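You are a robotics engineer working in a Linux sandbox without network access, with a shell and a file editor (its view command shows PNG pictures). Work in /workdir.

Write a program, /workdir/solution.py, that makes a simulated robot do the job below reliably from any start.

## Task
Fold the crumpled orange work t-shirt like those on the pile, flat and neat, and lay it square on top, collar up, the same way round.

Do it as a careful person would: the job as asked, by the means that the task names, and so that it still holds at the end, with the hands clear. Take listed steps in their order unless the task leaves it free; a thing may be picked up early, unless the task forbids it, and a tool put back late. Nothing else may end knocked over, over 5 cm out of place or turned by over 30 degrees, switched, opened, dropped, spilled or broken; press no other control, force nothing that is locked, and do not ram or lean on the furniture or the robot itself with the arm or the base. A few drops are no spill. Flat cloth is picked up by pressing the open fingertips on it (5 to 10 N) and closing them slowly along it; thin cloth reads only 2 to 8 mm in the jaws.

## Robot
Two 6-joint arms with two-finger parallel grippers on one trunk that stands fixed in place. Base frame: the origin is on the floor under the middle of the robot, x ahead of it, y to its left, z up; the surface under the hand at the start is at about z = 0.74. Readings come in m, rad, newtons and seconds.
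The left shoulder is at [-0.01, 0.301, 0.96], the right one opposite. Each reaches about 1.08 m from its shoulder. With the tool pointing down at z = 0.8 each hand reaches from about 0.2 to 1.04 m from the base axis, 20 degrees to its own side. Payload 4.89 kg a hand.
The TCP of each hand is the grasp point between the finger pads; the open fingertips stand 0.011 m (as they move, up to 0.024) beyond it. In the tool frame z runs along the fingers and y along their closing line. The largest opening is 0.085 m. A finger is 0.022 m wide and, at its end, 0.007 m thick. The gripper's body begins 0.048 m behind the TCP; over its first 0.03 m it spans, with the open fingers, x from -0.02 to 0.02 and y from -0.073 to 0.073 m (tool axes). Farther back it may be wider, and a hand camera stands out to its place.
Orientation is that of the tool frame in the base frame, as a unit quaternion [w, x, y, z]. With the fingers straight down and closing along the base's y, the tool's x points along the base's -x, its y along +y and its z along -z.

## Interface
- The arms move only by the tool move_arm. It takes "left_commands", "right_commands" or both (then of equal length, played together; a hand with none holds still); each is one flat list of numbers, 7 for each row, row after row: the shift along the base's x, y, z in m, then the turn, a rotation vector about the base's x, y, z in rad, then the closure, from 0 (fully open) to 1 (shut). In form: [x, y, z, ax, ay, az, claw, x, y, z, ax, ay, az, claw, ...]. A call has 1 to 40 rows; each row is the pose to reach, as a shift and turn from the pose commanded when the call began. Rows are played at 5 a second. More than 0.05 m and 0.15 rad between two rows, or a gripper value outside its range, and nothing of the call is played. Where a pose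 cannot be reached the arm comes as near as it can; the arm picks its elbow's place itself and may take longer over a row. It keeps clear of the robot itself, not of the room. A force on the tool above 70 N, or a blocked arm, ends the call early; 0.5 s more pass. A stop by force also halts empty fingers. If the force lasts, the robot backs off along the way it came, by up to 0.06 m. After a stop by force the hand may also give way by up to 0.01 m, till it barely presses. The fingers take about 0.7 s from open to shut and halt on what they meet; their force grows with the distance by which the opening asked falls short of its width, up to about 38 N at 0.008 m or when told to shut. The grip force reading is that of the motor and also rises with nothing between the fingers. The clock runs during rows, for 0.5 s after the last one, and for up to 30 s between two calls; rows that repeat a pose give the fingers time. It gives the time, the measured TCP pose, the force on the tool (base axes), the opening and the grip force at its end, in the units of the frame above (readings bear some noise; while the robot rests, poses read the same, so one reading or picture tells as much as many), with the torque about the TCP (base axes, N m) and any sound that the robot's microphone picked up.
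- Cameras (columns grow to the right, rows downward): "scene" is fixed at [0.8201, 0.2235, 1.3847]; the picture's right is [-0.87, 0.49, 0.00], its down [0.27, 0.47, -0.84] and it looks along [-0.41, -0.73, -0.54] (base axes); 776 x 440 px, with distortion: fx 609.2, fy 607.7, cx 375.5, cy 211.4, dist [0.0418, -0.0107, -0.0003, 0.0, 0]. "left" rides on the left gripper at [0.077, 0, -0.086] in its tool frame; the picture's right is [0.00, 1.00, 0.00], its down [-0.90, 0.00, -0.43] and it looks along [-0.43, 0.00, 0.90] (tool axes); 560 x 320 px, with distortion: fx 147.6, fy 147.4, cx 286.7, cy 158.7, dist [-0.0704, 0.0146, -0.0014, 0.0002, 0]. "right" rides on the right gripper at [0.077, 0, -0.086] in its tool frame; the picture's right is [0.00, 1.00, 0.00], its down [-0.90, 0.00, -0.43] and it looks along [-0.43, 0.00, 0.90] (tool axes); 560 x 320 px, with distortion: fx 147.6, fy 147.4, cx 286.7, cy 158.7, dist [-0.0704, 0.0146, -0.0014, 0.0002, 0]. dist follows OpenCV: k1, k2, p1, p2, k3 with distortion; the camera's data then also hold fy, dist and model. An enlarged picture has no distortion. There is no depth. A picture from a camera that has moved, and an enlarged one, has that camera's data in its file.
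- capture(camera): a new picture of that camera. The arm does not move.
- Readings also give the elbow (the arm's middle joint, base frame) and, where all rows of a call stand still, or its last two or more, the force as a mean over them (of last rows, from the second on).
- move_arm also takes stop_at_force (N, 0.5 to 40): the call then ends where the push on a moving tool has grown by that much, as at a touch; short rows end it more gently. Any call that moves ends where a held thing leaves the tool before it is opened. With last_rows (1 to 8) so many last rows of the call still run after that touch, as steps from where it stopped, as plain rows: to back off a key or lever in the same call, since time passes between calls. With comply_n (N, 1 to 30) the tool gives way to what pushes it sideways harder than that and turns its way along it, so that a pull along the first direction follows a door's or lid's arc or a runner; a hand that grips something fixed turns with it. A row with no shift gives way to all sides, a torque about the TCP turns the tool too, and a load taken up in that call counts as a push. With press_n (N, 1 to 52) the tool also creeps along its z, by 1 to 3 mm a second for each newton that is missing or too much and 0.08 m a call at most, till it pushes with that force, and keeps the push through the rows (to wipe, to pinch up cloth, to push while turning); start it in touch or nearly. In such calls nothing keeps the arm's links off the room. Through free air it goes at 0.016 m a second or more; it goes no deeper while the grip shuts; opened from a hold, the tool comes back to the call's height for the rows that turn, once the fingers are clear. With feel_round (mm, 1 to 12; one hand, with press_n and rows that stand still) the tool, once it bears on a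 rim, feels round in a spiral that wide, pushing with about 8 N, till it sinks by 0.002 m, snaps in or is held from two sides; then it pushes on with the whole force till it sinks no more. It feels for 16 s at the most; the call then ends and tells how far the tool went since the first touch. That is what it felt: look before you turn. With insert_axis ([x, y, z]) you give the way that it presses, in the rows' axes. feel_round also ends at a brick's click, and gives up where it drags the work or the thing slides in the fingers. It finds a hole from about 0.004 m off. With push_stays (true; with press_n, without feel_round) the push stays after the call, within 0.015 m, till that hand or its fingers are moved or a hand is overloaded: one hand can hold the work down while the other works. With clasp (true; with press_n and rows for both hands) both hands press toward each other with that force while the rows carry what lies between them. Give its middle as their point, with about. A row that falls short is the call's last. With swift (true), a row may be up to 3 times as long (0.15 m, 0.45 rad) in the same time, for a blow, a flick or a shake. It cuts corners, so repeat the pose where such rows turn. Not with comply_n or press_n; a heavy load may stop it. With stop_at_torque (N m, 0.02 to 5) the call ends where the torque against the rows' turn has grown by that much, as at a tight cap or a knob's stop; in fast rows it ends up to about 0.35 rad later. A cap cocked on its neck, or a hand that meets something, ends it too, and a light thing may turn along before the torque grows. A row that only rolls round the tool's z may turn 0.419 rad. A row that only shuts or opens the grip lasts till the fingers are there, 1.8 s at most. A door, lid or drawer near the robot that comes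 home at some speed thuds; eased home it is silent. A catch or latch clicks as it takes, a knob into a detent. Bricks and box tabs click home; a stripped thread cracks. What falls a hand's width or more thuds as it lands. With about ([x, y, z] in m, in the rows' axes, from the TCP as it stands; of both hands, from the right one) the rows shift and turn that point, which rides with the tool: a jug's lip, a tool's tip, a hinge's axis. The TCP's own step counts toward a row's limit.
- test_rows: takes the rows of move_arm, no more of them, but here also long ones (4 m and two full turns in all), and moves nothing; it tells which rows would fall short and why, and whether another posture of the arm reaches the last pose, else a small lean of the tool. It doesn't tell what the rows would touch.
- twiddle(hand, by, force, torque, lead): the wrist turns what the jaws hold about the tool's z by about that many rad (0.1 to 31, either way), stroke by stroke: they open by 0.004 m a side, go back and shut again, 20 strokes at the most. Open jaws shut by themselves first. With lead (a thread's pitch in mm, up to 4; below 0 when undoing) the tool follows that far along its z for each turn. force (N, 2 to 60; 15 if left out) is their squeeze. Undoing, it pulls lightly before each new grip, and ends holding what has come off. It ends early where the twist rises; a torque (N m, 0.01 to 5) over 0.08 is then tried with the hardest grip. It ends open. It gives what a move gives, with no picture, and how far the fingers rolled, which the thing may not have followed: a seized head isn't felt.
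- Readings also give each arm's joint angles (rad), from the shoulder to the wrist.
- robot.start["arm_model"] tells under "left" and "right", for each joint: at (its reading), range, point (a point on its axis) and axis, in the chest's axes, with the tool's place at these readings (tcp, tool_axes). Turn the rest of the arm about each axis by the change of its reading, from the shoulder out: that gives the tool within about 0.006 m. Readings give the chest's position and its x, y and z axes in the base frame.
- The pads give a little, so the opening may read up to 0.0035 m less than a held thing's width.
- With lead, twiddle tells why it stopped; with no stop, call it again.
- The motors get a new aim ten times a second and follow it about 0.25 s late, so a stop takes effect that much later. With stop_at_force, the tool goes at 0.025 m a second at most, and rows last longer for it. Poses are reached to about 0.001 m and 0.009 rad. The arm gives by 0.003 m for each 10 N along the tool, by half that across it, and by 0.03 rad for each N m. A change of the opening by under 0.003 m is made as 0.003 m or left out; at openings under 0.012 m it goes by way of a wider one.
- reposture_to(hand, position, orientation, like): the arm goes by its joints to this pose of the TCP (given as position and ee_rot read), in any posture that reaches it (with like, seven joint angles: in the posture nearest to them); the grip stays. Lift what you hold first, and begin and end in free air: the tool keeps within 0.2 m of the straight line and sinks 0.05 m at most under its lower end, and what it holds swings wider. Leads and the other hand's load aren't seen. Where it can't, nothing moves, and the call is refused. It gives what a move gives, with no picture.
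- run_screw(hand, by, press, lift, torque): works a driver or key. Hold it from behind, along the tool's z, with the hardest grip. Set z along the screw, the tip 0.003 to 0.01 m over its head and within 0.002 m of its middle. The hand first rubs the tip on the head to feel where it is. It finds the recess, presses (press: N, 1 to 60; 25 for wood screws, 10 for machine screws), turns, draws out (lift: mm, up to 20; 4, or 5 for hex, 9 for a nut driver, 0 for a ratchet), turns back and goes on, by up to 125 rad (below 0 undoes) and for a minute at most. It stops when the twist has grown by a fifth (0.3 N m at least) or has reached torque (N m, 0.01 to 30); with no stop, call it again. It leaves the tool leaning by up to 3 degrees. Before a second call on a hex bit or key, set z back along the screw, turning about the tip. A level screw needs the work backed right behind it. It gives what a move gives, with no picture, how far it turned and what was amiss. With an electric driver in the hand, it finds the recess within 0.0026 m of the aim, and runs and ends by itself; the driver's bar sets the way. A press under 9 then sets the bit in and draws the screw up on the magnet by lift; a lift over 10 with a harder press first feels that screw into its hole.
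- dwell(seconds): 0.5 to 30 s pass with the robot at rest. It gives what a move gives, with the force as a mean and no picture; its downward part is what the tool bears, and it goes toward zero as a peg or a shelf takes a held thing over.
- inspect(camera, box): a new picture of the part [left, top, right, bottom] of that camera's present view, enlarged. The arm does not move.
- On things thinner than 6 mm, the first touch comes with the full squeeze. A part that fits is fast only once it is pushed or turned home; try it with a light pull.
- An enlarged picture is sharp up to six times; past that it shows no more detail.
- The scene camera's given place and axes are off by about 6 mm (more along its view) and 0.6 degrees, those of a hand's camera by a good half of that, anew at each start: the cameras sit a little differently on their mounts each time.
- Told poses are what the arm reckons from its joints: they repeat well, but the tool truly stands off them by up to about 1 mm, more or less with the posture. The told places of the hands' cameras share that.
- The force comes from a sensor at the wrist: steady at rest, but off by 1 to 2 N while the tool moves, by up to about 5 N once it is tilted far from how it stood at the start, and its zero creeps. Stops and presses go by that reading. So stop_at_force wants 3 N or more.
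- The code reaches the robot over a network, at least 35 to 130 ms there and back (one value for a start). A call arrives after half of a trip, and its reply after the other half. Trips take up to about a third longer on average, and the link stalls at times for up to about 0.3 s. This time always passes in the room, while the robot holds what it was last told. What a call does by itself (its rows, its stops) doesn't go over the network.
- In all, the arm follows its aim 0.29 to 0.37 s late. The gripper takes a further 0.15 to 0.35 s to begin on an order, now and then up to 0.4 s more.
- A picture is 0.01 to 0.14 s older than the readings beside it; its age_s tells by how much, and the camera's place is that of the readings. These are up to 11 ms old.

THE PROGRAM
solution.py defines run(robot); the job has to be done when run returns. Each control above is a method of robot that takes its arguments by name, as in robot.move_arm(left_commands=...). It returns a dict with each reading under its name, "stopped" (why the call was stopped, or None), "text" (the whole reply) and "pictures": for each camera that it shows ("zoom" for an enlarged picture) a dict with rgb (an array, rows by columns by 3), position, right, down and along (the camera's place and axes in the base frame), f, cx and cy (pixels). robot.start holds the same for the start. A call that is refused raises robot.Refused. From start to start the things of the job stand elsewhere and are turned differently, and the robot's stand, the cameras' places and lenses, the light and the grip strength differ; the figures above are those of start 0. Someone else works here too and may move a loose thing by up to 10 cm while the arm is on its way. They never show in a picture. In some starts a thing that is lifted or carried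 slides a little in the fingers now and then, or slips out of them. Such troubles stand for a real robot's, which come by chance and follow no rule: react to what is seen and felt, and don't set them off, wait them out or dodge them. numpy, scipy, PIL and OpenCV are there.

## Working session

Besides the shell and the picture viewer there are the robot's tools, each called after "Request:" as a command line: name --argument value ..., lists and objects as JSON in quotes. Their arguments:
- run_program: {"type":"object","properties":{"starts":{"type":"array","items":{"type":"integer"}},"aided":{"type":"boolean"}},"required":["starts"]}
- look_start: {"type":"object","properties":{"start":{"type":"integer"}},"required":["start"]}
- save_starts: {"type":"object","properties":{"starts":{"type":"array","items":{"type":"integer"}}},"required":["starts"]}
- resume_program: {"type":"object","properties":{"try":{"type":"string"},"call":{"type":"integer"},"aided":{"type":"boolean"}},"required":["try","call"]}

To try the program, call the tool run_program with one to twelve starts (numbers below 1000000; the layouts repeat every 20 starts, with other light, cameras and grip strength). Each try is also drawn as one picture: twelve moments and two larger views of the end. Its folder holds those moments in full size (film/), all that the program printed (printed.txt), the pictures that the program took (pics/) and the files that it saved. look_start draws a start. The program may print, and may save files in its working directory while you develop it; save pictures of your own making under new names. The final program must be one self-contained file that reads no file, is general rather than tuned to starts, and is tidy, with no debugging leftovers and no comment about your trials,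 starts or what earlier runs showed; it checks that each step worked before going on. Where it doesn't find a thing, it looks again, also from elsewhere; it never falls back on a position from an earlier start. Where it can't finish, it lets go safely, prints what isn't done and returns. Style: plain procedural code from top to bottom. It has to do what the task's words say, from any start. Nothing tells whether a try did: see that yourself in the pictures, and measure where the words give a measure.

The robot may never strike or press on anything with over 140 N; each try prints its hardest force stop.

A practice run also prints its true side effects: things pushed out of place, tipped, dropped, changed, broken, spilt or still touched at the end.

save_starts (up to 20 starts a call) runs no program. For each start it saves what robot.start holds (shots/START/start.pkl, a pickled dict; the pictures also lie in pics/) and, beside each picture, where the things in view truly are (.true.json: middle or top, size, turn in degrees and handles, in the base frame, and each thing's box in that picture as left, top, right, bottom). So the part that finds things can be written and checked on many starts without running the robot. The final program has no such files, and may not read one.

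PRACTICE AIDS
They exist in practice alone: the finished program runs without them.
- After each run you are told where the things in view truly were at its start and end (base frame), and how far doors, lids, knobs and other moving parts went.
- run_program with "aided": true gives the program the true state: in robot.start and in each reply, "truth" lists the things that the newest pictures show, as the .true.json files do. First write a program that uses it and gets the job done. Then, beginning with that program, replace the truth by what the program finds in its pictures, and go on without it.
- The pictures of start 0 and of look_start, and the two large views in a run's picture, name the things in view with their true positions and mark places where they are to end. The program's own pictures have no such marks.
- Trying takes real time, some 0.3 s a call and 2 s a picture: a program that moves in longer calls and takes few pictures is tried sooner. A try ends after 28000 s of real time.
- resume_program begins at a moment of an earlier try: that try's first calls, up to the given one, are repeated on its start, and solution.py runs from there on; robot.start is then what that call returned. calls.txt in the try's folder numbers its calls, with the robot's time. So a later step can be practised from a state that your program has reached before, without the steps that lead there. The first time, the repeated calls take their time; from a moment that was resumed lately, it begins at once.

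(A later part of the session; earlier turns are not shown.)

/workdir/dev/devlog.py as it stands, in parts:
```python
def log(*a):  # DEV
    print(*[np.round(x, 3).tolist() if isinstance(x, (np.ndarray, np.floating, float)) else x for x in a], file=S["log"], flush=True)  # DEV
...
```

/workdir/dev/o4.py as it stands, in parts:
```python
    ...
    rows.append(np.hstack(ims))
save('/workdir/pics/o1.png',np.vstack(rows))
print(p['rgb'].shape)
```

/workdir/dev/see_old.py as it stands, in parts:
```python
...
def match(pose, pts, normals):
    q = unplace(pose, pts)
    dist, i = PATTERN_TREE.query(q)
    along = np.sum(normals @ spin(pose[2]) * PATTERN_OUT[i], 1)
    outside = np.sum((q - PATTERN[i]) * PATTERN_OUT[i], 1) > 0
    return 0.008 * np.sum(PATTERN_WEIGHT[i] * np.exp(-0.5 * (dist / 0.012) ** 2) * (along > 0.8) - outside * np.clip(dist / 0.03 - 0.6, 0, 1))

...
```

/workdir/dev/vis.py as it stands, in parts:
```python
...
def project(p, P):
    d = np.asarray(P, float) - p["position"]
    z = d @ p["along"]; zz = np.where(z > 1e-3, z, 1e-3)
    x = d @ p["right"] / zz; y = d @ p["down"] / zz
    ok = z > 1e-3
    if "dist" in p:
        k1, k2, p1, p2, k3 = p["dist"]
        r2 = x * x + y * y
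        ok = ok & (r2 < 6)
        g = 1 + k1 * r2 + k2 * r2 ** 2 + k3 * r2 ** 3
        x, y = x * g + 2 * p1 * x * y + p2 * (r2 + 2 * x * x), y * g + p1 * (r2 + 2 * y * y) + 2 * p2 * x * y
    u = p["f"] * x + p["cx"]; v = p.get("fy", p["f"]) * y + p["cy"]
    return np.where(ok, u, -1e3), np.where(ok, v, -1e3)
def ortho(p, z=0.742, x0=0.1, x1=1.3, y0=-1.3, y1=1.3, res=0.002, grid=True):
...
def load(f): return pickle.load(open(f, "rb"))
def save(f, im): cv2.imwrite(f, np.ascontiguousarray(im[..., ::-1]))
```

```bash
cd /workdir/dev; cat > lg.py <<'E'
import sys,glob,re
for d in sorted(glob.glob(f'/workdir/runs/{sys.argv[1]}*')):
    print('==',d.split('/')[-1]); out=[]
    for l in open(d+'/log.txt'):
        l=l.strip()
        if l.startswith('fit'):
            m=re.match(r'fit (\d+) \[.*, (\S+)\] score (\S+) area (\S+) print (\S+) sides (.*)',l); out.append(f'\n #{m[1]} th{float(m[2])*57.3%360:.0f} s{float(m[3]):.2f} A{m[4]} pr{float(m[5]):.0f} {m[6]}')
        elif l.startswith('edges'): out.append(' e'+''.join(str(min(9,int(float(x)*10))) for x in re.findall(r'[\d.]+',l)))
        elif l.startswith('stretch'): out.append(' L'+l.split()[2]+'>'+l.split()[4])
        elif l.startswith('! stopped'):
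            if 'grown' not in l and 'touch' not in l: out.append(' STOP:'+l[10:50])
        elif l.startswith('!'): out.append(' !'+l[2:12])
        elif l.startswith('[pinched]'): out.append(' p('+','.join(w for w in re.findall(r'w(0\.0\d*)',l) if float(w)<0.03)+')')
        elif l.startswith('[pinch not'): out.append(' NOTREACHED')
        elif l.startswith('half'): out.append(' H'+re.sub(r"[' ]",'',l[4:]))
        elif l.startswith('pile') or l.startswith('PACKET'): out.append(' '+l)
    print(''.join(out)[1:]); print('  ',[l for l in open(d+'/log.txt') if l.startswith('[')][-1][:45])
E
python3 lg.py 017_start2[013]; python3 lg.py 017_start3[029]
```

```text
== 017_start20
 #2 th327 s0.51 A0.043 pr1 [] e0007 p(0.0084,0.0099) p(0.0031,0.0025) STOP:stopped in row 5 (right hand): the force L0.635>0.793
 #5 th319 s1.40 A0.193 pr28 [1] e0809 p(0.004,0.0037) !left hand 
 #6 th358 s1.82 A0.291 pr17 [-1, 1] e9999 p(0.004,0.0031) !left hand 
 #7 th357 s1.88 A0.295 pr16 [-1, 1] e9999 !left hand  !left hand  !right hand !left hand  !right hand STOP:stopped in row 2 (left hand): the arm wa NOTREACHED !left hand 
 #8 th357 s1.87 A0.295 pr14 [-1, 1] e9999 !left hand  !left hand  !right hand !left hand  !right hand STOP:stopped in row 1 (left hand): the arm wa NOTREACHED !left hand 
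 #9 th357 s1.87 A0.294 pr13 [-1, 1] e9999 !left hand  !left hand  !right hand !left hand  !right hand STOP:stopped in row 1 (left hand): the arm wa NOTREACHED !left hand 
 #10 th357 s1.88 A0.294 pr14 [-1, 1] e9999 !left hand  !left hand  !right hand !left hand  !right hand STOP:stopped in row 1 (left hand): the arm wa NOTREACHED !left hand 
 #11 th357 s1.89 A0.294 pr14 [-1, 1] e9999 !left hand  !left hand  !right hand !left hand  !right hand STOP:stopped in row 1 (left hand): the arm wa NOTREACHED !left hand 
 #12 th357 s1.88 A0.294 pr13 [-1, 1] e9999 !left hand  !left hand  !right hand !left hand  !right hand !right hand p(0.0031,0.0043) !left hand  !left hand  !left hand  H{pose:[0.392,0.22,-1.692],length:0.356,rough:0.028,sides:[0.162,0.253],collar:1.0,shoulders:0.33}
 #14 th266 s1.06 A0.14 pr33 [] e0009 p(0.0025) p(0.0019,0.0037) STOP:stopped in row 6 (right hand): the force L0.588>0.779
 #16 th320 s0.81 A0.182 pr0 [] e0709 p(0.004) p(0.0031,0.004) STOP:stopped in row 5 (right hand): the force L0.635>0.769
 #18 th312 s0.90 A0.184 pr0 [] e0908 p(0.0043) p(0.0047,0.004) STOP:stopped in row 4 (right hand): the force L0.628>0.75
 #20 th314 s0.88 A0.182 pr0 [] e0907 p(0.0028) p(0.0053,0.0028) STOP:stopped in row 6 (right hand): the force L0.589>0.767
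 #22 th229 s1.55 A0.204 pr16 [-1] e9009 p(0.0053,0.0025)
   [down] real 2898 call 196 clk 540.7 stop None
== 017_start21
 #2 th322 s0.52 A0.044 pr1 [] e0007 p(0.0085,0.0044) p(0.0044,0.003) STOP:stopped in row 6 (left hand): the force  L0.609>0.772
 #5 th229 s1.86 A0.228 pr0 [-1] e9009 !right hand !right hand !right hand !right hand !right hand !right hand !right hand NOTREACHED
 #6 th229 s1.84 A0.228 pr0 [-1] e9009 p(0.0059,0.0019)
 #7 th178 s1.84 A0.287 pr0 [-1, 1] e9999 p(0.0022,0.0033)
 #8 th184 s1.96 A0.299 pr11 [-1, 1] e9999 !left hand  !right hand !left hand  !left hand  p(0.0059,0.0019) !right hand !right hand H{pose:[0.47,0.246,-1.464],length:0.314,rough:0.001,sides:[0.232,0.234],collar:1.0,shoulders:0.281}
 #10 th276 s1.12 A0.112 pr32 [] e0009 p(0.0056) p(0.0052,0.003) STOP:stopped in row 5 (left hand): the force  L0.613>0.785
 #12 th312 s1.58 A0.203 pr19 [1] e0909 p(0.0033,0.0033)
 #13 th357 s1.34 A0.233 pr15 [1] e0979 p(0.0033,0.0063)
 #14 th356 s1.33 A0.235 pr16 [1] e0979 p(0.0067,0.0052)
 #15 th356 s1.34 A0.235 pr17 [1] e0979 p(0.0067,0.0059)
 #16 th356 s1.33 A0.24 pr14 [] e0979 p(0.0044) p(0.0044,0.0041) STOP:stopped in row 5 (left hand): the force  L0.627>0.761
 #18 th296 s0.62 A0.19 pr1 [] e0707 p(0.0037) p(0.0037,0.007) STOP:stopped in row 5 (right hand): the force L0.611>0.759
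 #20 th316 s0.72 A0.191 pr15 [] e0706 p(0.0033) p(0.003,0.0037) STOP:stopped in row 6 (right hand): the force L0.588>0.788
 #22 th313 s1.79 A0.221 pr0 [1] e0909 p(0.0033,0.0067)
   [down] real 3588 call 199 clk 638.8 stop None
== 017_start23
 #2 th305 s0.48 A0.043 pr1 [] e0007 p(0.0033,0.0075) p(0.0027,0.0027) STOP:stopped in row 6 (left hand): the force  L0.57>0.733
 #5 th315 s0.88 A0.186 pr16 [] e0809 p(0.0024) p(0.0021,0.0027) STOP:stopped in row 5 (left hand): the force  L0.621>0.757
 #7 th23 s1.07 A0.203 pr9 [] e0993 p(0.0033) p(0.0036,0.0033) STOP:stopped in row 6 (right hand): the force L0.623>0.829
 #9 th309 s1.70 A0.203 pr16 [1] e0909 p(0.0024,0.0048)
 #10 th357 s1.64 A0.254 pr17 [-1, 1] e9989 p(0.0036,0.0084)
 #11 th359 s1.58 A0.255 pr15 [-1, 1] e9989 p(0.0039,0.0072)
 #12 th358 s1.66 A0.259 pr15 [-1, 1] e9989 p(0.0039,0.0081)
 #13 th358 s1.85 A0.288 pr15 [] e9999 p(0.0036) p(0.0027,0.0021) STOP:stopped in row 5 (left hand): the force  L0.649>0.788
 #15 th310 s1.86 A0.223 pr20 [1] e0909 p(0.0024,0.0036)
 #16 th0 s1.91 A0.287 pr17 [-1, 1] e9999 p(0.0027,0.006) H{pose:[0.411,0.13,-1.57],length:0.365,rough:0.001,sides:[0.238,0.224],collar:1.0,shoulders:0.331} pile [0.478, -0.578] [0.478, -0.334, -1.567] [0.474, -0.338, -1.527] H{pose:[0.411,0.128,-1.567],length:0.367,rough:0.001,sides:[0.24,0.223],collar:1.0,shoulders:0.331} STOP:stopped in row 2 (right hand): the force p(0.0024,0.0033) PACKET 21 [0.474, -0.338, -1.527]
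   [pushed] real 3295 call 170 clk 541.2 stop No
== 017_start30
 #2 th318 s0.52 A0.045 pr2 [] e0007 p(0.0059,0.0101) p(0.0031,0.0084) STOP:stopped in row 5 (right hand): the force L0.544>0.7
 #5 th295 s0.60 A0.048 pr0 [] e0006 p(0.0031) p(0.0028,0.002) STOP:stopped in row 6 (right hand): the force L0.597>0.779
 #7 th27 s0.76 A0.11 pr0 [] e0960 p(0.0039) p(0.0039,0.0025) STOP:stopped in row 5 (left hand): the force  L0.529>0.675
 #9 th336 s1.37 A0.124 pr15 [] e0907 p(0.0067) p(0.0025,0.0036) STOP:stopped in row 6 (left hand): the force  L0.591>0.762
 #11 th271 s0.79 A0.055 pr0 [] e0006 p(0.0048) p(0.0045,0.0028) STOP:stopped in row 6 (left hand): the force  L0.644>0.806
 #13 th309 s1.52 A0.134 pr0 [] e0409 p(0.0031) p(0.0028,0.0048) STOP:stopped in row 5 (left hand): the force  L0.618>0.781
 #15 th326 s1.06 A0.097 pr0 [] e0207 p(0.0045) p(0.0056,0.0039) STOP:stopped in row 5 (right hand): the force L0.563>0.689
 #17 th353 s0.88 A0.088 pr0 [] e0903 p(0.0067) p(0.0031,0.0031) STOP:stopped in row 6 (left hand): the force  L0.563>0.757
 #19 th268 s0.71 A0.067 pr0 [] e0007 p(0.0048) p(0.0039,0.0081) STOP:stopped in row 6 (right hand): the force L0.624>0.801
 #21 th290 s0.92 A0.068 pr0 [] e0009 p(0.0073) p(0.0045,0.002) STOP:stopped in row 5 (right hand): the force L0.667>0.814
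 #23 th315 s1.46 A0.116 pr21 [] e0409 p(0.0053) p(0.0059,0.0025) STOP:stopped in row 5 (left hand): the force  L0.506>0.669
 #25 th218 s0.72 A0.083 pr0 [] e6008 p(0.0045) p(0.002,0.0028) STOP:stopped in row 4 (left hand): the force  L0.658>0.782
 #27 th283 s0.63 A0.095 pr0 [] e0007 p(0.0067) p(0.0036,0.0059) STOP:stopped in row 5 (right hand): the force L0.625>0.791
 #29 th311 s1.50 A0.123 pr0 [] e0309 p(0.0045) p(0.0036,0.0073) STOP:stopped in row 5 (left hand): the force  L0.627>0.777
   [taut] real 4985 call 287 clk 966.0 stop stop
== 017_start32
 #2 th324 s0.52 A0.044 pr1 [] e0007 p(0.007,0.0097) p(0.0035,0.0023) STOP:stopped in row 6 (right hand): the force L0.626>0.796
 #5 th316 s1.45 A0.204 pr26 [1] e0909 p(0.0035,0.0031)
 #6 th356 s1.92 A0.298 pr19 [-1, 1] e9999 p(0.0027,0.0027) H{pose:[0.318,0.139,-1.604],length:0.372,rough:0.003,sides:[0.237,0.225],collar:1.0,shoulders:0.336} pile [0.577, -0.673] [0.577, -0.267, -1.568] None H{pose:[0.318,0.138,-1.603],length:0.372,rough:0.003,sides:[0.238,0.225],collar:1.0,shoulders:0.336} p(0.0074,0.0074) !left hand  PACKET 11 [0.577, -0.267, -1.568]
   [pushed] real 1487 call 74 clk 231.0 stop Non
== 017_start39
 #2 th326 s0.53 A0.044 pr1 [] e0007 p(0.0032,0.0104) p(0.0032,0.0036) STOP:stopped in row 5 (left hand): the force  L0.588>0.746
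 #5 th22 s0.89 A0.187 pr11 [] e0983 p(0.0065) p(0.0047,0.004) STOP:stopped in row 5 (left hand): the force  L0.618>0.781
 #7 th311 s1.60 A0.202 pr0 [1] e0909 p(0.0036,0.0025)
 #8 th2 s1.27 A0.247 pr0 [-1] e9069 p(0.0032,0.0025)
 #9 th357 s1.79 A0.295 pr13 [-1, 1] e9999 p(0.0036,0.0065) pile moved [0.73, -0.687, -1.594] H{pose:[0.474,0.248,-1.562],length:0.365,rough:0.002,sides:[0.242,0.198],collar:1.0,shoulders:0.332} pile [0.726, -0.726] [0.726, -0.127, -1.561] None H{pose:[0.475,0.251,-1.571],length:0.365,rough:0.002,sides:[0.239,0.201],collar:1.0,shoulders:0.335} p(0.0029,0.0025) PACKET 14 [0.726, -0.127, -1.561]
   [pushed] real 2531 call 105 clk 318.1 stop No
```

```bash
cd /workdir/dev; cat > cs.py <<'E'
"""contact sheet: cs.py run starts pattern [max]"""
import sys,glob,os
from vis import *
run=sys.argv[1]; pat=sys.argv[3].split(','); mx=int(sys.argv[4]) if len(sys.argv)>4 else 7; skip=int(sys.argv[5]) if len(sys.argv)>5 else 1
rows=[]
for s in sys.argv[2].split(','):
    fs=[f for f in sorted(glob.glob(f'/workdir/runs/{run}_start{s}/p[0-9]*_*.pkl')) if any(p in os.path.basename(f) for p in pat)][skip:skip+mx]
    ims=[]
    for f in fs:
        p=load(f); c=p["position"]+p["along"]*(0.745-p["position"][2])/p["along"][2]
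        cy=c[1]; im=ortho(p,x0=0.2,x1=1.1,y0=cy-0.52,y1=cy+0.52,res=0.004,grid=False)[:224,:258].copy()
        cv2.putText(im,f"{s}:{os.path.basename(f)[1:3]} y{cy:.2f}",(3,218),0,0.45,(255,255,255)); ims.append(im)
    ims+=[np.zeros((224,258,3),np.uint8)]*(-len(ims)%7)
    rows+=[np.hstack(ims[i:i+7]) for i in range(0,len(ims),7)]
save('/workdir/pics/o1.png',np.vstack(rows))
E
python3 cs.py 017 20,21,23,24 shirt 14
```

```text
(no output)
```

View /workdir/pics/o1.png

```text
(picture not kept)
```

```bash
cd /workdir/dev; sed -i "s/if 'grown' not in l and 'touch' not in l:/if 'the force' not in l or '70' in l:/" lg.py; python3 lg.py 017_start2[478] | cut -c1-230; python3 lg.py 017_start3[134] | cut -c1-230
```

```text
== 017_start24
 #2 th334 s0.52 A0.044 pr1 [] e0007 p(0.0112,0.0064) p(0.0044,0.0036) L0.639>0.786
 #5 th229 s1.71 A0.219 pr0 [-1] e9009 p(0.0068,0.0029)
 #6 th179 s1.90 A0.293 pr0 [-1, 1] e9999 p(0.0032,0.0036) !right hand
 #7 th182 s2.00 A0.301 pr14 [-1, 1] e9999 p(0.0036,0.0044) !right hand
 #8 th182 s1.99 A0.3 pr11 [-1, 1] e9999 !left hand  !right hand !left hand  !right hand !left hand  p(0.0072,0.004) !right hand !right hand H{pose:[0.472,0.23,-1.462],length:0.311,rough:0.001,sides:[0.235,0.261],collar:1.0,shoulde
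 #10 th275 s1.11 A0.116 pr32 [] e0009 p(0.0032) p(0.0029,0.0036) L0.611>0.773
 #12 th205 s0.72 A0.106 pr0 [] e9007 p(0.0029) p(0.0036,0.0029) L0.627>0.803
 #14 th311 s1.79 A0.231 pr20 [1] e0909 p(0.004,0.0023)
 #15 th356 s1.33 A0.231 pr15 [1] e0979 p(0.004,0.0032)
 #16 th356 s1.30 A0.236 pr13 [1] e0979 p(0.0072,0.0044)
 #17 th356 s1.34 A0.241 pr13 [1] e0979 p(0.0064,0.0029)
 #18 th355 s1.33 A0.238 pr13 [] e0979 p(0.004) p(0.0032,0.0032) L0.604>0.768
 #20 th315 s0.64 A0.188 pr13 [] e0807 p(0.0032) p(0.0032,0.0032) L0.602>0.791
 #22 th312 s1.81 A0.219 pr0 [1] e0909 p(0.0032,0.0036)
   [down] real 3769 call 199 clk 642.6 stop None
== 017_start27
 #2 th308 s0.51 A0.044 pr1 [] e0007 p(0.0083,0.0068) p(0.0068,0.0032) L0.653>0.803
 #5 th228 s1.69 A0.184 pr26 [-1] e9009 p(0.0036,0.0036)
 #6 th184 s1.61 A0.271 pr20 [-1, 1] e9999 p(0.0065,0.0061)
 #7 th185 s1.63 A0.277 pr19 [-1, 1] e9999 p(0.004,0.0076)
 #8 th183 s1.63 A0.277 pr20 [-1, 1] e9999 p(0.0036,0.0068)
 #9 th183 s1.60 A0.277 pr17 [] e9999 p(0.0065) p(0.004,0.0032) L0.636>0.76
 #11 th249 s0.67 A0.148 pr1 [] e6007 p(0.004) p(0.0068,0.0036) L0.615>0.791
 #13 th226 s1.60 A0.167 pr24 [] e9009 p(0.0065) p(0.0036,0.0065) L0.625>0.774
 #15 th230 s1.60 A0.157 pr26 [] e8009 p(0.0061) p(0.0032,0.0032) L0.602>0.74
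 #17 th311 s1.53 A0.157 pr0 [] e0609 p(0.0072) p(0.0043,0.0065) L0.602>0.729
 #19 th310 s1.62 A0.165 pr6 [] e0609 p(0.0014) p(0.0068,0.0014) L0.631>0.764
 #21 th324 s1.02 A0.143 pr13 [] e0909 p(0.0047) p(0.0022,0.0025) L0.564>0.75
 #23 th328 s0.80 A0.133 pr10 [] e0709 p(0.0032) p(0.0032,0.0014) L0.627>0.798
 #25 th312 s1.64 A0.178 pr0 [1] e0709 p(0.0032,0.0)
   [pinched] real 4346 call 231 clk 790.0 stop N
== 017_start28
 #2 th214 s0.51 A0.044 pr0 [] e0006 p(0.0092,0.0032) p(0.004,0.0032) L0.651>0.806
 #5 th231 s1.51 A0.143 pr0 [] e7009 p(0.0007)
 #6 th231 s1.60 A0.181 pr0 [-1] e8009 p(0.0068,0.0029)
 #7 th182 s1.06 A0.204 pr0 [] e9048 p(0.0029) p(0.0032,0.0029) L0.581>0.768
 #9 th156 s0.83 A0.131 pr0 [] e9070 p(0.0032) p(0.0029,0.0032) L0.573>0.684
 #11 th215 s1.37 A0.147 pr25 [] e9008 p(0.0032) p(0.0032,0.0023) L0.55>0.736
 #13 th316 s1.44 A0.12 pr5 [] e0409 p(0.0023) p(0.0023,0.0032) L0.588>0.734
 #15 th24 s0.77 A0.133 pr0 [] e0960 p(0.002) p(0.0076,0.0016) L0.613>0.745
 #17 th262 s0.66 A0.099 pr0 [] e0006 p(0.002) p(0.002,0.002) L0.586>0.729
 #19 th115 s0.58 A0.046 pr0 [] e0007 p(0.004) p(0.0036,0.0029) L0.492>0.618
 #21 th75 s0.69 A0.125 pr5 [] e1007 p(0.0032) p(0.0029,0.0023) L0.58>0.785
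 #23 th291 s0.63 A0.057 pr0 [] e0007 p(0.002) p(0.0076,0.002) L0.658>0.754
 #25 th327 s0.88 A0.095 pr20 [] e0508 p(0.0)
 #26 th321 s0.97 A0.18 pr16 [] e0909 p(0.0032) p(0.0029,0.0085) L0.614>0.785
   [down] real 4317 call 253 clk 816.4 stop None
== 017_start31
 #2 th317 s0.49 A0.046 pr1 [] e0006 p(0.0035,0.0083) p(0.0032,0.0019) L0.602>0.775
 #5 th322 s1.18 A0.19 pr25 [1] e0808 p(0.0024,0.0)
 #6 th323 s1.12 A0.171 pr28 [] e0808 p(0.0035) p(0.0032,0.0029) L0.666>0.817
 #8 th311 s1.75 A0.209 pr23 [1] e0909 p(0.0032,0.0024)
 #9 th355 s1.83 A0.306 pr22 [-1, 1] e9999 p(0.0067,0.0061) H{pose:[0.478,0.202,-1.47],length:0.314,rough:0.001,sides:[0.284,0.21],collar:1.0,shoulders:0.29}
 #11 th263 s1.27 A0.167 pr35 [] e2009 p(0.0072) p(0.0067,0.0064) L0.602>0.77
 #13 th342 s0.70 A0.115 pr0 [] e0806 p(0.0029) p(0.0029,0.0072) L0.654>0.821
 #15 th228 s1.72 A0.215 pr18 [-1] e9009 p(0.0045,0.0035)
 #16 th182 s1.59 A0.29 pr22 [-1, 1] e9999 p(0.0032,0.004) H{pose:[0.471,0.228,-1.459],length:0.317,rough:0.001,sides:[0.258,0.267],collar:1.0,shoulders:0.29}
 #18 th275 s1.21 A0.119 pr34 [] e0009 p(0.0)
 #19 th276 s1.24 A0.174 pr30 [] e0209 p(0.0072) p(0.0032,0.0029) L0.568>0.735
 #21 th192 s0.71 A0.124 pr0 [] e6013 p(0.0019) p(0.0077,0.0019) L0.633>0.739
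 #23 th328 s0.88 A0.152 pr0 [] e0709 p(0.0029) p(0.0024,0.0019) L0.661>0.812
 #25 th313 s1.56 A0.207 pr16 [1] e0909 p(0.0024,0.0)
   [pinched] real 3888 call 212 clk 681.3 stop N
== 017_start33
 #2 th301 s0.54 A0.044 pr1 [] e0007 p(0.0072,0.0055) !left hand  !left hand  !left hand  !left hand  !left hand  !left hand  !left hand  NOTREACHED !left hand  !left hand  !left hand  !left hand  !left hand  !left hand  !left hand
 #6 th107 s0.76 A0.068 pr0 [] e0008 p(0.0079) p(0.0036,0.0065) L0.382>0.493
 #8 th71 s0.77 A0.073 pr0 [] e0009 p(0.0065) p(0.0036,0.0043) L0.404>0.495
 #10 th307 s0.75 A0.075 pr0 [] e0008 p(0.0079) p(0.0067,0.0019) L0.457>0.604
 #12 th75 s0.69 A0.123 pr0 [] e0007 p(0.0053) p(0.0029,0.0067) L0.473>0.624
 #14 th224 s0.72 A0.111 pr18 [] e4007 p(0.0024) p(0.0019,0.0024) L0.59>0.739
 #16 th1 s0.62 A0.148 pr0 [] e0323 p(0.0031) p(0.006,0.0029) L0.634>0.769
 #18 th245 s0.71 A0.121 pr0 [] e4008 p(0.0029) p(0.0029,0.0043) L0.593>0.725
 #20 th224 s0.79 A0.129 pr4 [] e9009 p(0.0031) p(0.0029,0.0017) L0.56>0.737
 #22 th201 s0.69 A0.075 pr0 [] e9003 p(0.0031) p(0.0029,0.0055) L0.582>0.766
 #24 th316 s1.50 A0.158 pr31 [] e0709 p(0.0024) p(0.0029,0.0019) L0.572>0.752
 #26 th312 s1.46 A0.175 pr17 [1] e0809 p(0.0031,0.0019)
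 #27 th359 s1.34 A0.237 pr14 [-1] e9079 p(0.0041,0.0024)
 #28 th3 s1.44 A0.243 pr0 [-1] e9079 p(0.0031,0.0036)
   [down] real 4883 call 267 clk 869.0 stop None
== 017_start34
 #2 th226 s0.51 A0.044 pr0 [] e0006 p(0.0104,0.0061) !left hand  !left hand  !left hand  !left hand  !left hand  !left hand  !left hand  !left hand  NOTREACHED !left hand  !left hand  !left hand  !left hand  !left hand  !left hand
 #6 th298 s0.53 A0.03 pr0 [] e0006
 #7 th297 s0.53 A0.03 pr0 [] e0005 p(0.0068) p(0.0036,0.0036) L0.456>0.61
 #9 th211 s0.75 A0.127 pr0 [] e9007 p(0.0076) p(0.0044,0.0076) L0.591>0.784
 #11 th314 s1.64 A0.182 pr15 [1] e0809 p(0.0032,0.0076) pile moved [0.586, -0.429, 1.566]
 #12 th1 s1.33 A0.255 pr19 [-1, 1] e9979 p(0.0065,0.0055)
 #13 th357 s1.58 A0.274 pr15 [-1, 1] e9999 p(0.0072,0.0072)
 #14 th356 s1.66 A0.278 pr16 [-1, 1] e9999 p(0.0068,0.0084)
 #15 th355 s1.63 A0.283 pr18 [] e9999 p(0.004) !left hand  !left hand  !left hand  !left hand  !left hand  !left hand  !left hand  !left hand  NOTREACHED !left hand  !left hand  !left hand  !left hand  !left hand  !left hand  !lef
 #18 th320 s0.47 A0.019 pr0 [] e0005 p(0.0076) p(0.0055,0.0036) L0.549>0.78
 #20 th339 s0.65 A0.143 pr0 [] e0917 p(0.0055) p(0.0025,0.0029) L0.695>0.82
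 #22 th228 s1.59 A0.172 pr0 [-1] e9009 p(0.0068,0.0065)
 #23 th178 s1.24 A0.236 pr0 [1] e0979 p(0.0025,0.0036)
 #24 th183 s1.57 A0.266 pr19 [-1, 1] e9999 p(0.0065,0.0065)
   [down] real 4312 call 226 clk 710.7 stop None
```

```bash
cd /workdir/dev; python3 cs.py 017 27,28,30,33 shirt 14
```

```text
(no output)
```

View /workdir/pics/o1.png

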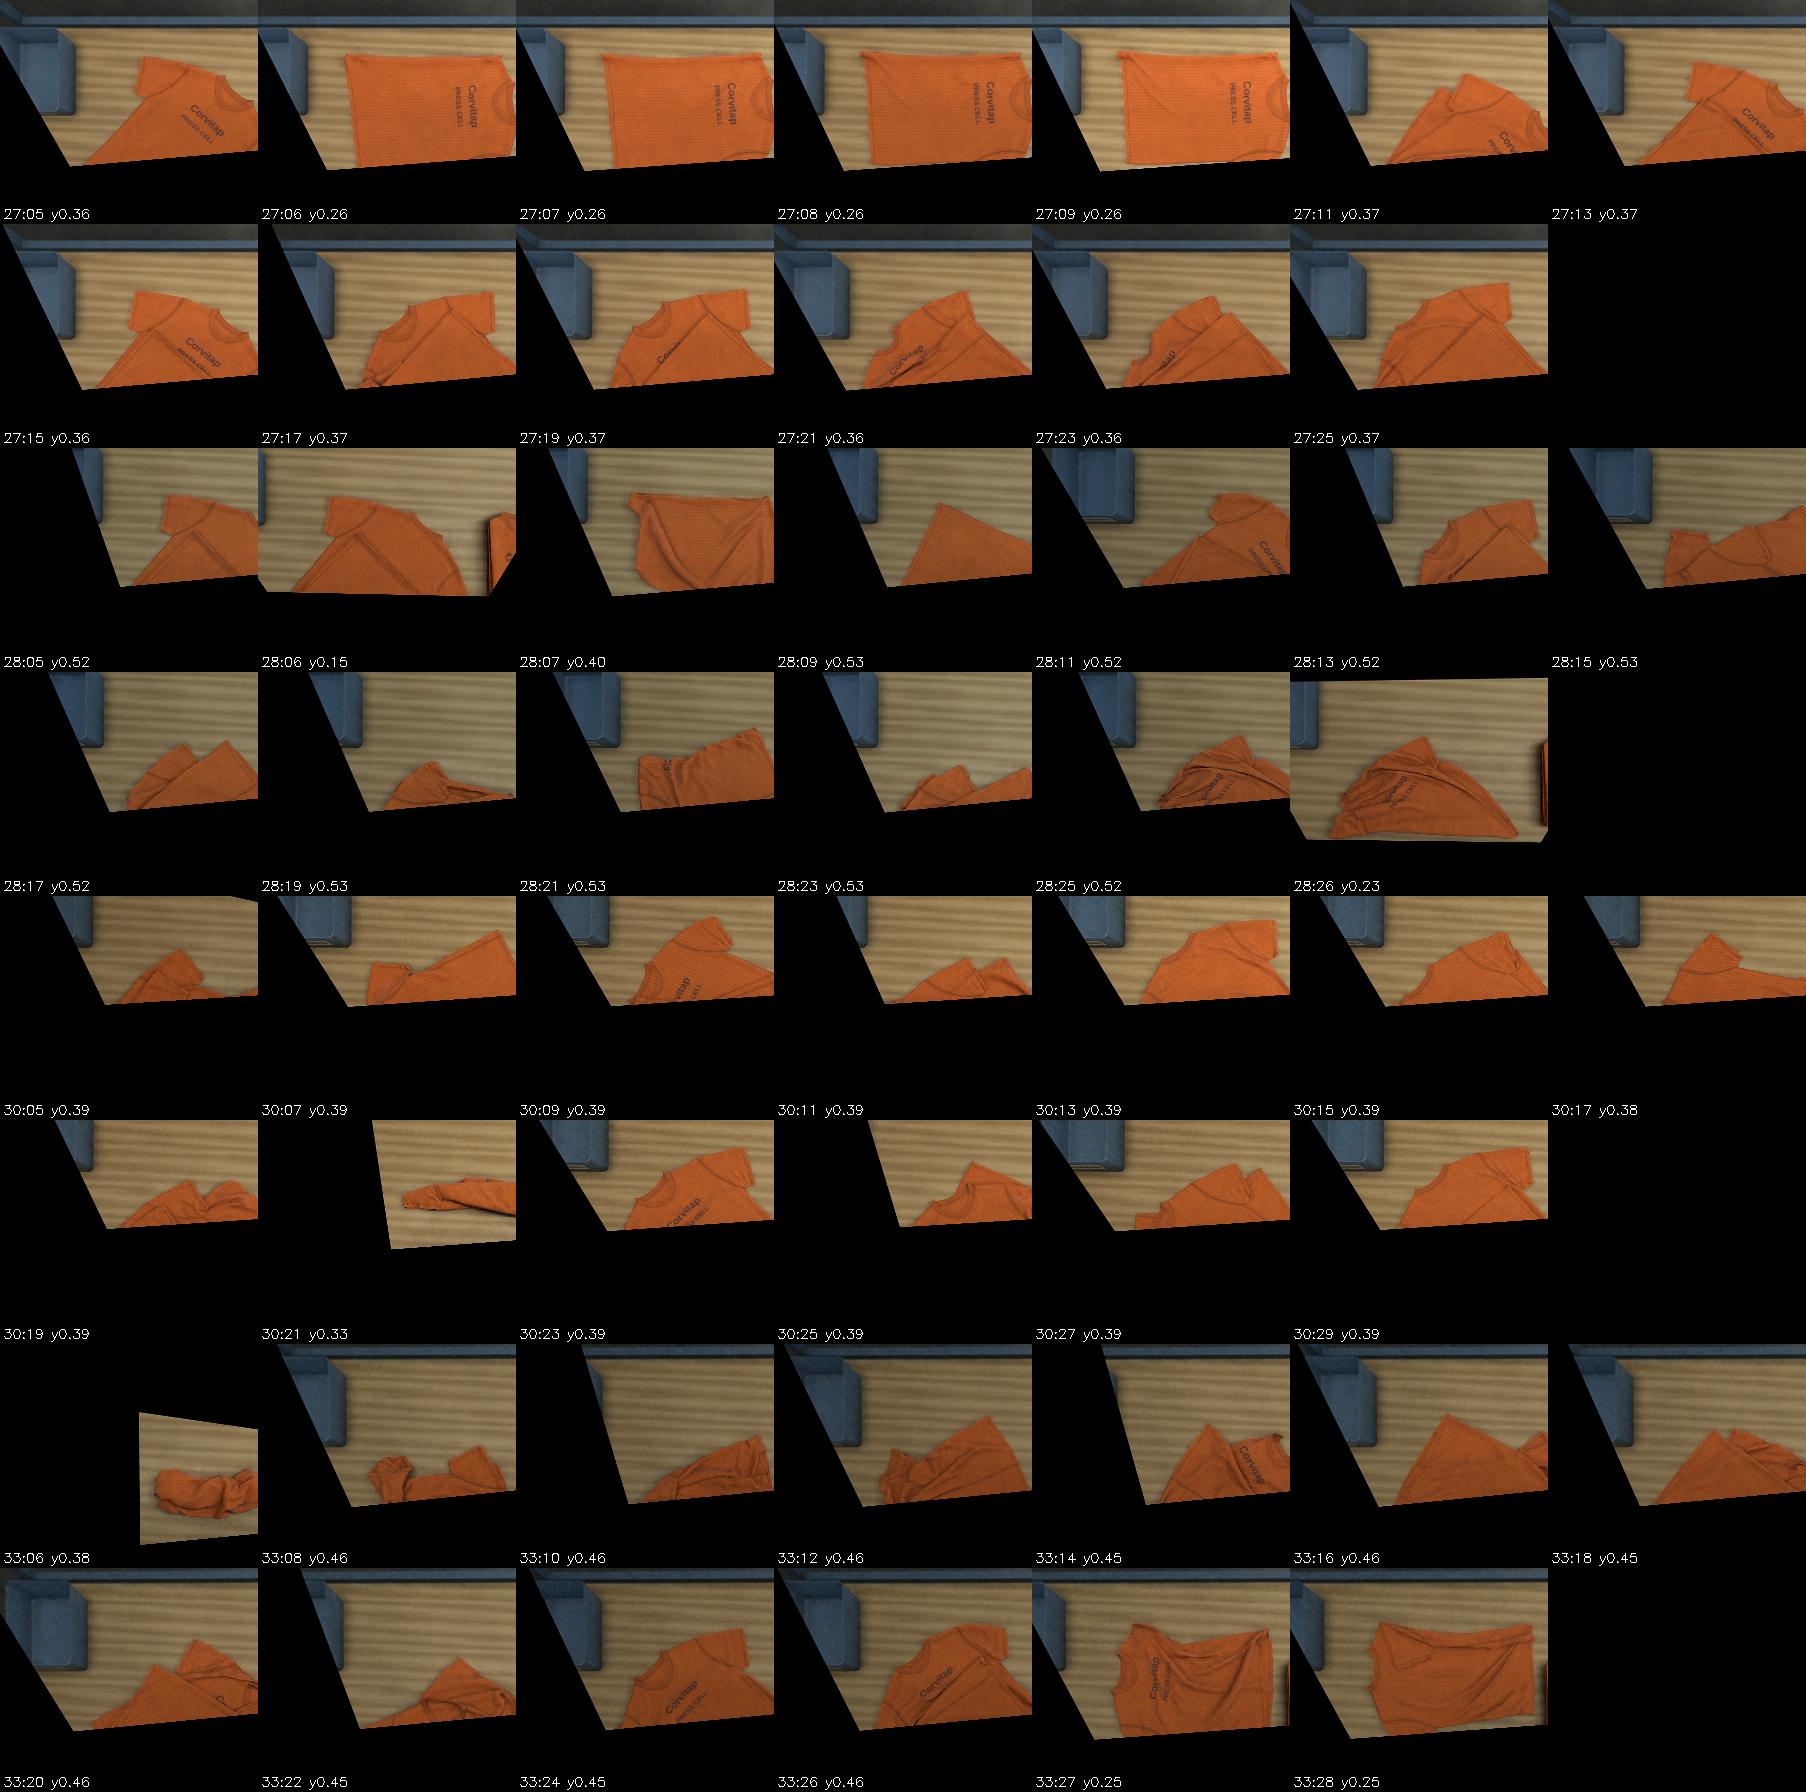

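```bash
cd /workdir/dev; cat > pk.py <<'E'
"""packet sheet: pk.py run starts -> half-folded, pile before, packet, end"""
import sys,glob,os,re
from vis import *
rows=[]
for s in sys.argv[2].split(','):
    d=f'/workdir/runs/{sys.argv[1]}_start{s}'
    for l in [l for l in open(d+'/log.txt') if l.startswith('PACKET')]:
        n=int(l.split()[1]); px,py,th=eval(l[l.index('['):]); ims=[]
        for k,z in ((n-1,0.745),(n-2,0.777),(n,0.79),(n+1,0.79)):
            f=glob.glob(d+f'/p{k:02d}_*.pkl')
            if not f: ims.append(np.zeros((400,440,3),np.uint8)); continue
            p=load(f[0]); cx,cy=px,py; res=0.0013
            if k in(n-1,n+1):
                o=ortho(p,z=z,res=0.004,grid=False).astype(float); m=(o[...,0]>1.7*o[...,1])&(o[...,0]>50); r,c=np.nonzero(m); cx,cy=1.3-np.median(r)*.004,1.3-np.median(c)*.004
                if k==n-1: res=0.0017
            im=ortho(p,z=z,x0=cx-res*200,x1=cx+res*201,y0=cy-res*220,y1=cy+res*221,res=res)[:400,:440].copy()
            if k in(n-2,n):
                c,sn=np.cos(th),np.sin(th); P=[(px+c*u-sn*v,py+sn*u+c*v) for u,v in((-.143,-.186),(.143,-.186),(.143,.186),(-.143,.186))]
                cv2.polylines(im,[np.array([((cy+res*221-y)/res,(cx+res*201-x)/res) for x,y in P]).round().astype(np.int32)],True,(0,0,255))
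            cv2.putText(im,f'{s}:{k}',(40,392),0,0.6,(255,255,255)); ims.append(im)
        rows.append(np.hstack(ims))
save('/workdir/pics/o1.png',np.vstack(rows))
E
python3 pk.py 017 23,32,39; grep -A12 "^half" ../runs/017_start32/log.txt | tail -12 | cut -c1-200;  grep -A12 "^half" ../runs/017_start23/log.txt | tail -9 | cut -c1-200; grep -A12 "^half" ../runs/017_start39/log.txt | tail -8 | cut -c1-200
```

```text
half {'pose': [0.318, 0.139, -1.604], 'length': 0.372, 'rough': 0.003, 'sides': [0.237, 0.225], 'collar': 1.0, 'shoulders': 0.336}
[pushed] real 1129 call 55 clk 170.8 stop None | l [0.4195, 0.6208, 1.1468] F[-0.4, -0.8, -0.4] w0.085 g0.0 | r [0.5613, -0.4246, 0.7551] F[0.2, -2.6, 1.7] w0.085 g0.4
pile [0.577, -0.673] [0.577, -0.267, -1.568] None
half {'pose': [0.318, 0.138, -1.603], 'length': 0.372, 'rough': 0.003, 'sides': [0.238, 0.225], 'collar': 1.0, 'shoulders': 0.336}
take [0.588, -0.009] [0.33, -0.0] -91.867 [[-1.867, 0.0], [-1.867, 0.0]]
[pinched] real 1257 call 65 clk 195.8 stop None | l [0.588, -0.0086, 0.7683] F[0.2, -1.2, 7.0] w0.0074 g3.7 | r [0.3293, -0.0012, 0.7675] F[-0.4, 0.4, 7.4] w0.0074 g4.4
[hanging] real 1304 call 66 clk 202.0 stop None | l [0.6557, -0.3694, 1.2958] F[-0.9, -2.0, 2.6] w0.002 g24.6 | r [0.3979, -0.3881, 1.3105] F[0.0, -0.9, -0.8] w0.0027 g26.6
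[down] real 1382 call 67 clk 210.8 stop None | l [0.6563, -0.3865, 0.8228] F[-0.8, -1.7, 0.7] w0.002 g24.7 | r [0.4039, -0.3962, 0.8255] F[-1.2, 0.2, 1.7] w0.0027 g27.1
    ! left hand ou row 4 (row 4: joint 3 at its end (1 is at the shoulder); short by 0.011 m and 0.0 rad) [[0.656, -0.384, 0.985], [0.403, -0.396, 0.997]]
PACKET 11 [0.577, -0.267, -1.568]
[pushed] real 1487 call 74 clk 231.0 stop None | l [0.4198, 0.6194, 1.1503] F[-0.1, -0.5, -0.8] w0.085 g0.0 | r [0.5625, -0.5107, 0.7626] F[-0.1, 6.1, 10.1] w0.0881 g0.0
pile [0.478, -0.578] [0.478, -0.334, -1.567] [0.474, -0.338, -1.527]
half {'pose': [0.411, 0.128, -1.567], 'length': 0.367, 'rough': 0.001, 'sides': [0.24, 0.223], 'collar': 1.0, 'shoulders': 0.331}
take [0.687, -0.009] [0.428, -0.01] -89.782 [[0.218, 0.0], [0.218, 0.0]]
    ! stopped stopped in row 2 (right hand): the force on the tool changed by as much as was asked; the commanded pose now lies on the row's line, as far along as the tool got
[pinched] real 3106 call 161 clk 507.7 stop None | l [0.687, -0.0085, 0.7671] F[-0.1, 0.2, 7.3] w0.0024 g27.9 | r [0.4283, -0.0088, 0.7689] F[0.7, 1.5, 6.5] w0.0033 g42.4
[hanging] real 3151 call 162 clk 514.3 stop None | l [0.5617, -0.4341, 1.2946] F[-0.5, -2.3, -1.1] w0.0024 g27.7 | r [0.3019, -0.4666, 1.3091] F[0.6, 0.3, -0.7] w0.0033 g42.6
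[down] real 3215 call 163 clk 522.9 stop None | l [0.5611, -0.451, 0.8219] F[0.3, -1.4, 1.2] w0.0024 g26.9 | r [0.3162, -0.476, 0.8233] F[-0.2, 0.3, -0.2] w0.0033 g42.8
PACKET 21 [0.474, -0.338, -1.527]
[pushed] real 3295 call 170 clk 541.2 stop None | l [0.4195, 0.6207, 1.1467] F[-0.3, -0.8, 0.4] w0.084 g0.0 | r [0.4556, -0.4189, 0.7556] F[-0.2, 4.4, 2.9] w0.0843 g1.4
pile [0.726, -0.726] [0.726, -0.127, -1.561] None
half {'pose': [0.475, 0.251, -1.571], 'length': 0.365, 'rough': 0.002, 'sides': [0.239, 0.201], 'collar': 1.0, 'shoulders': 0.335}
take [0.75, 0.113] [0.491, 0.113] -89.985 [[0.015, 0.0], [0.015, 0.0]]
[pinched] real 2281 call 95 clk 280.2 stop None | l [0.7496, 0.1127, 0.7694] F[-1.8, -0.6, 6.9] w0.0029 g26.4 | r [0.4905, 0.1129, 0.7683] F[0.9, 0.7, 7.2] w0.0025 g27.9
[hanging] real 2330 call 96 clk 286.4 stop None | l [0.8052, -0.2306, 1.2932] F[-3.3, -0.4, -0.2] w0.0029 g26.9 | r [0.5517, -0.2489, 1.3091] F[0.5, 0.2, -0.6] w0.0025 g27.7
[down] real 2398 call 97 clk 295.2 stop None | l [0.8082, -0.2457, 0.8214] F[-1.7, 0.8, 0.4] w0.0029 g26.4 | r [0.557, -0.2563, 0.8239] F[-0.5, 0.6, 0.8] w0.0025 g28.4
PACKET 14 [0.726, -0.127, -1.561]
[pushed] real 2531 call 105 clk 318.1 stop None | l [0.4193, 0.6208, 1.1454] F[-1.0, 0.3, -0.2] w0.084 g0.2 | r [0.7099, -0.567, 0.755] F[-0.1, 3.0, 2.2] w0.0851 g0.4
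```

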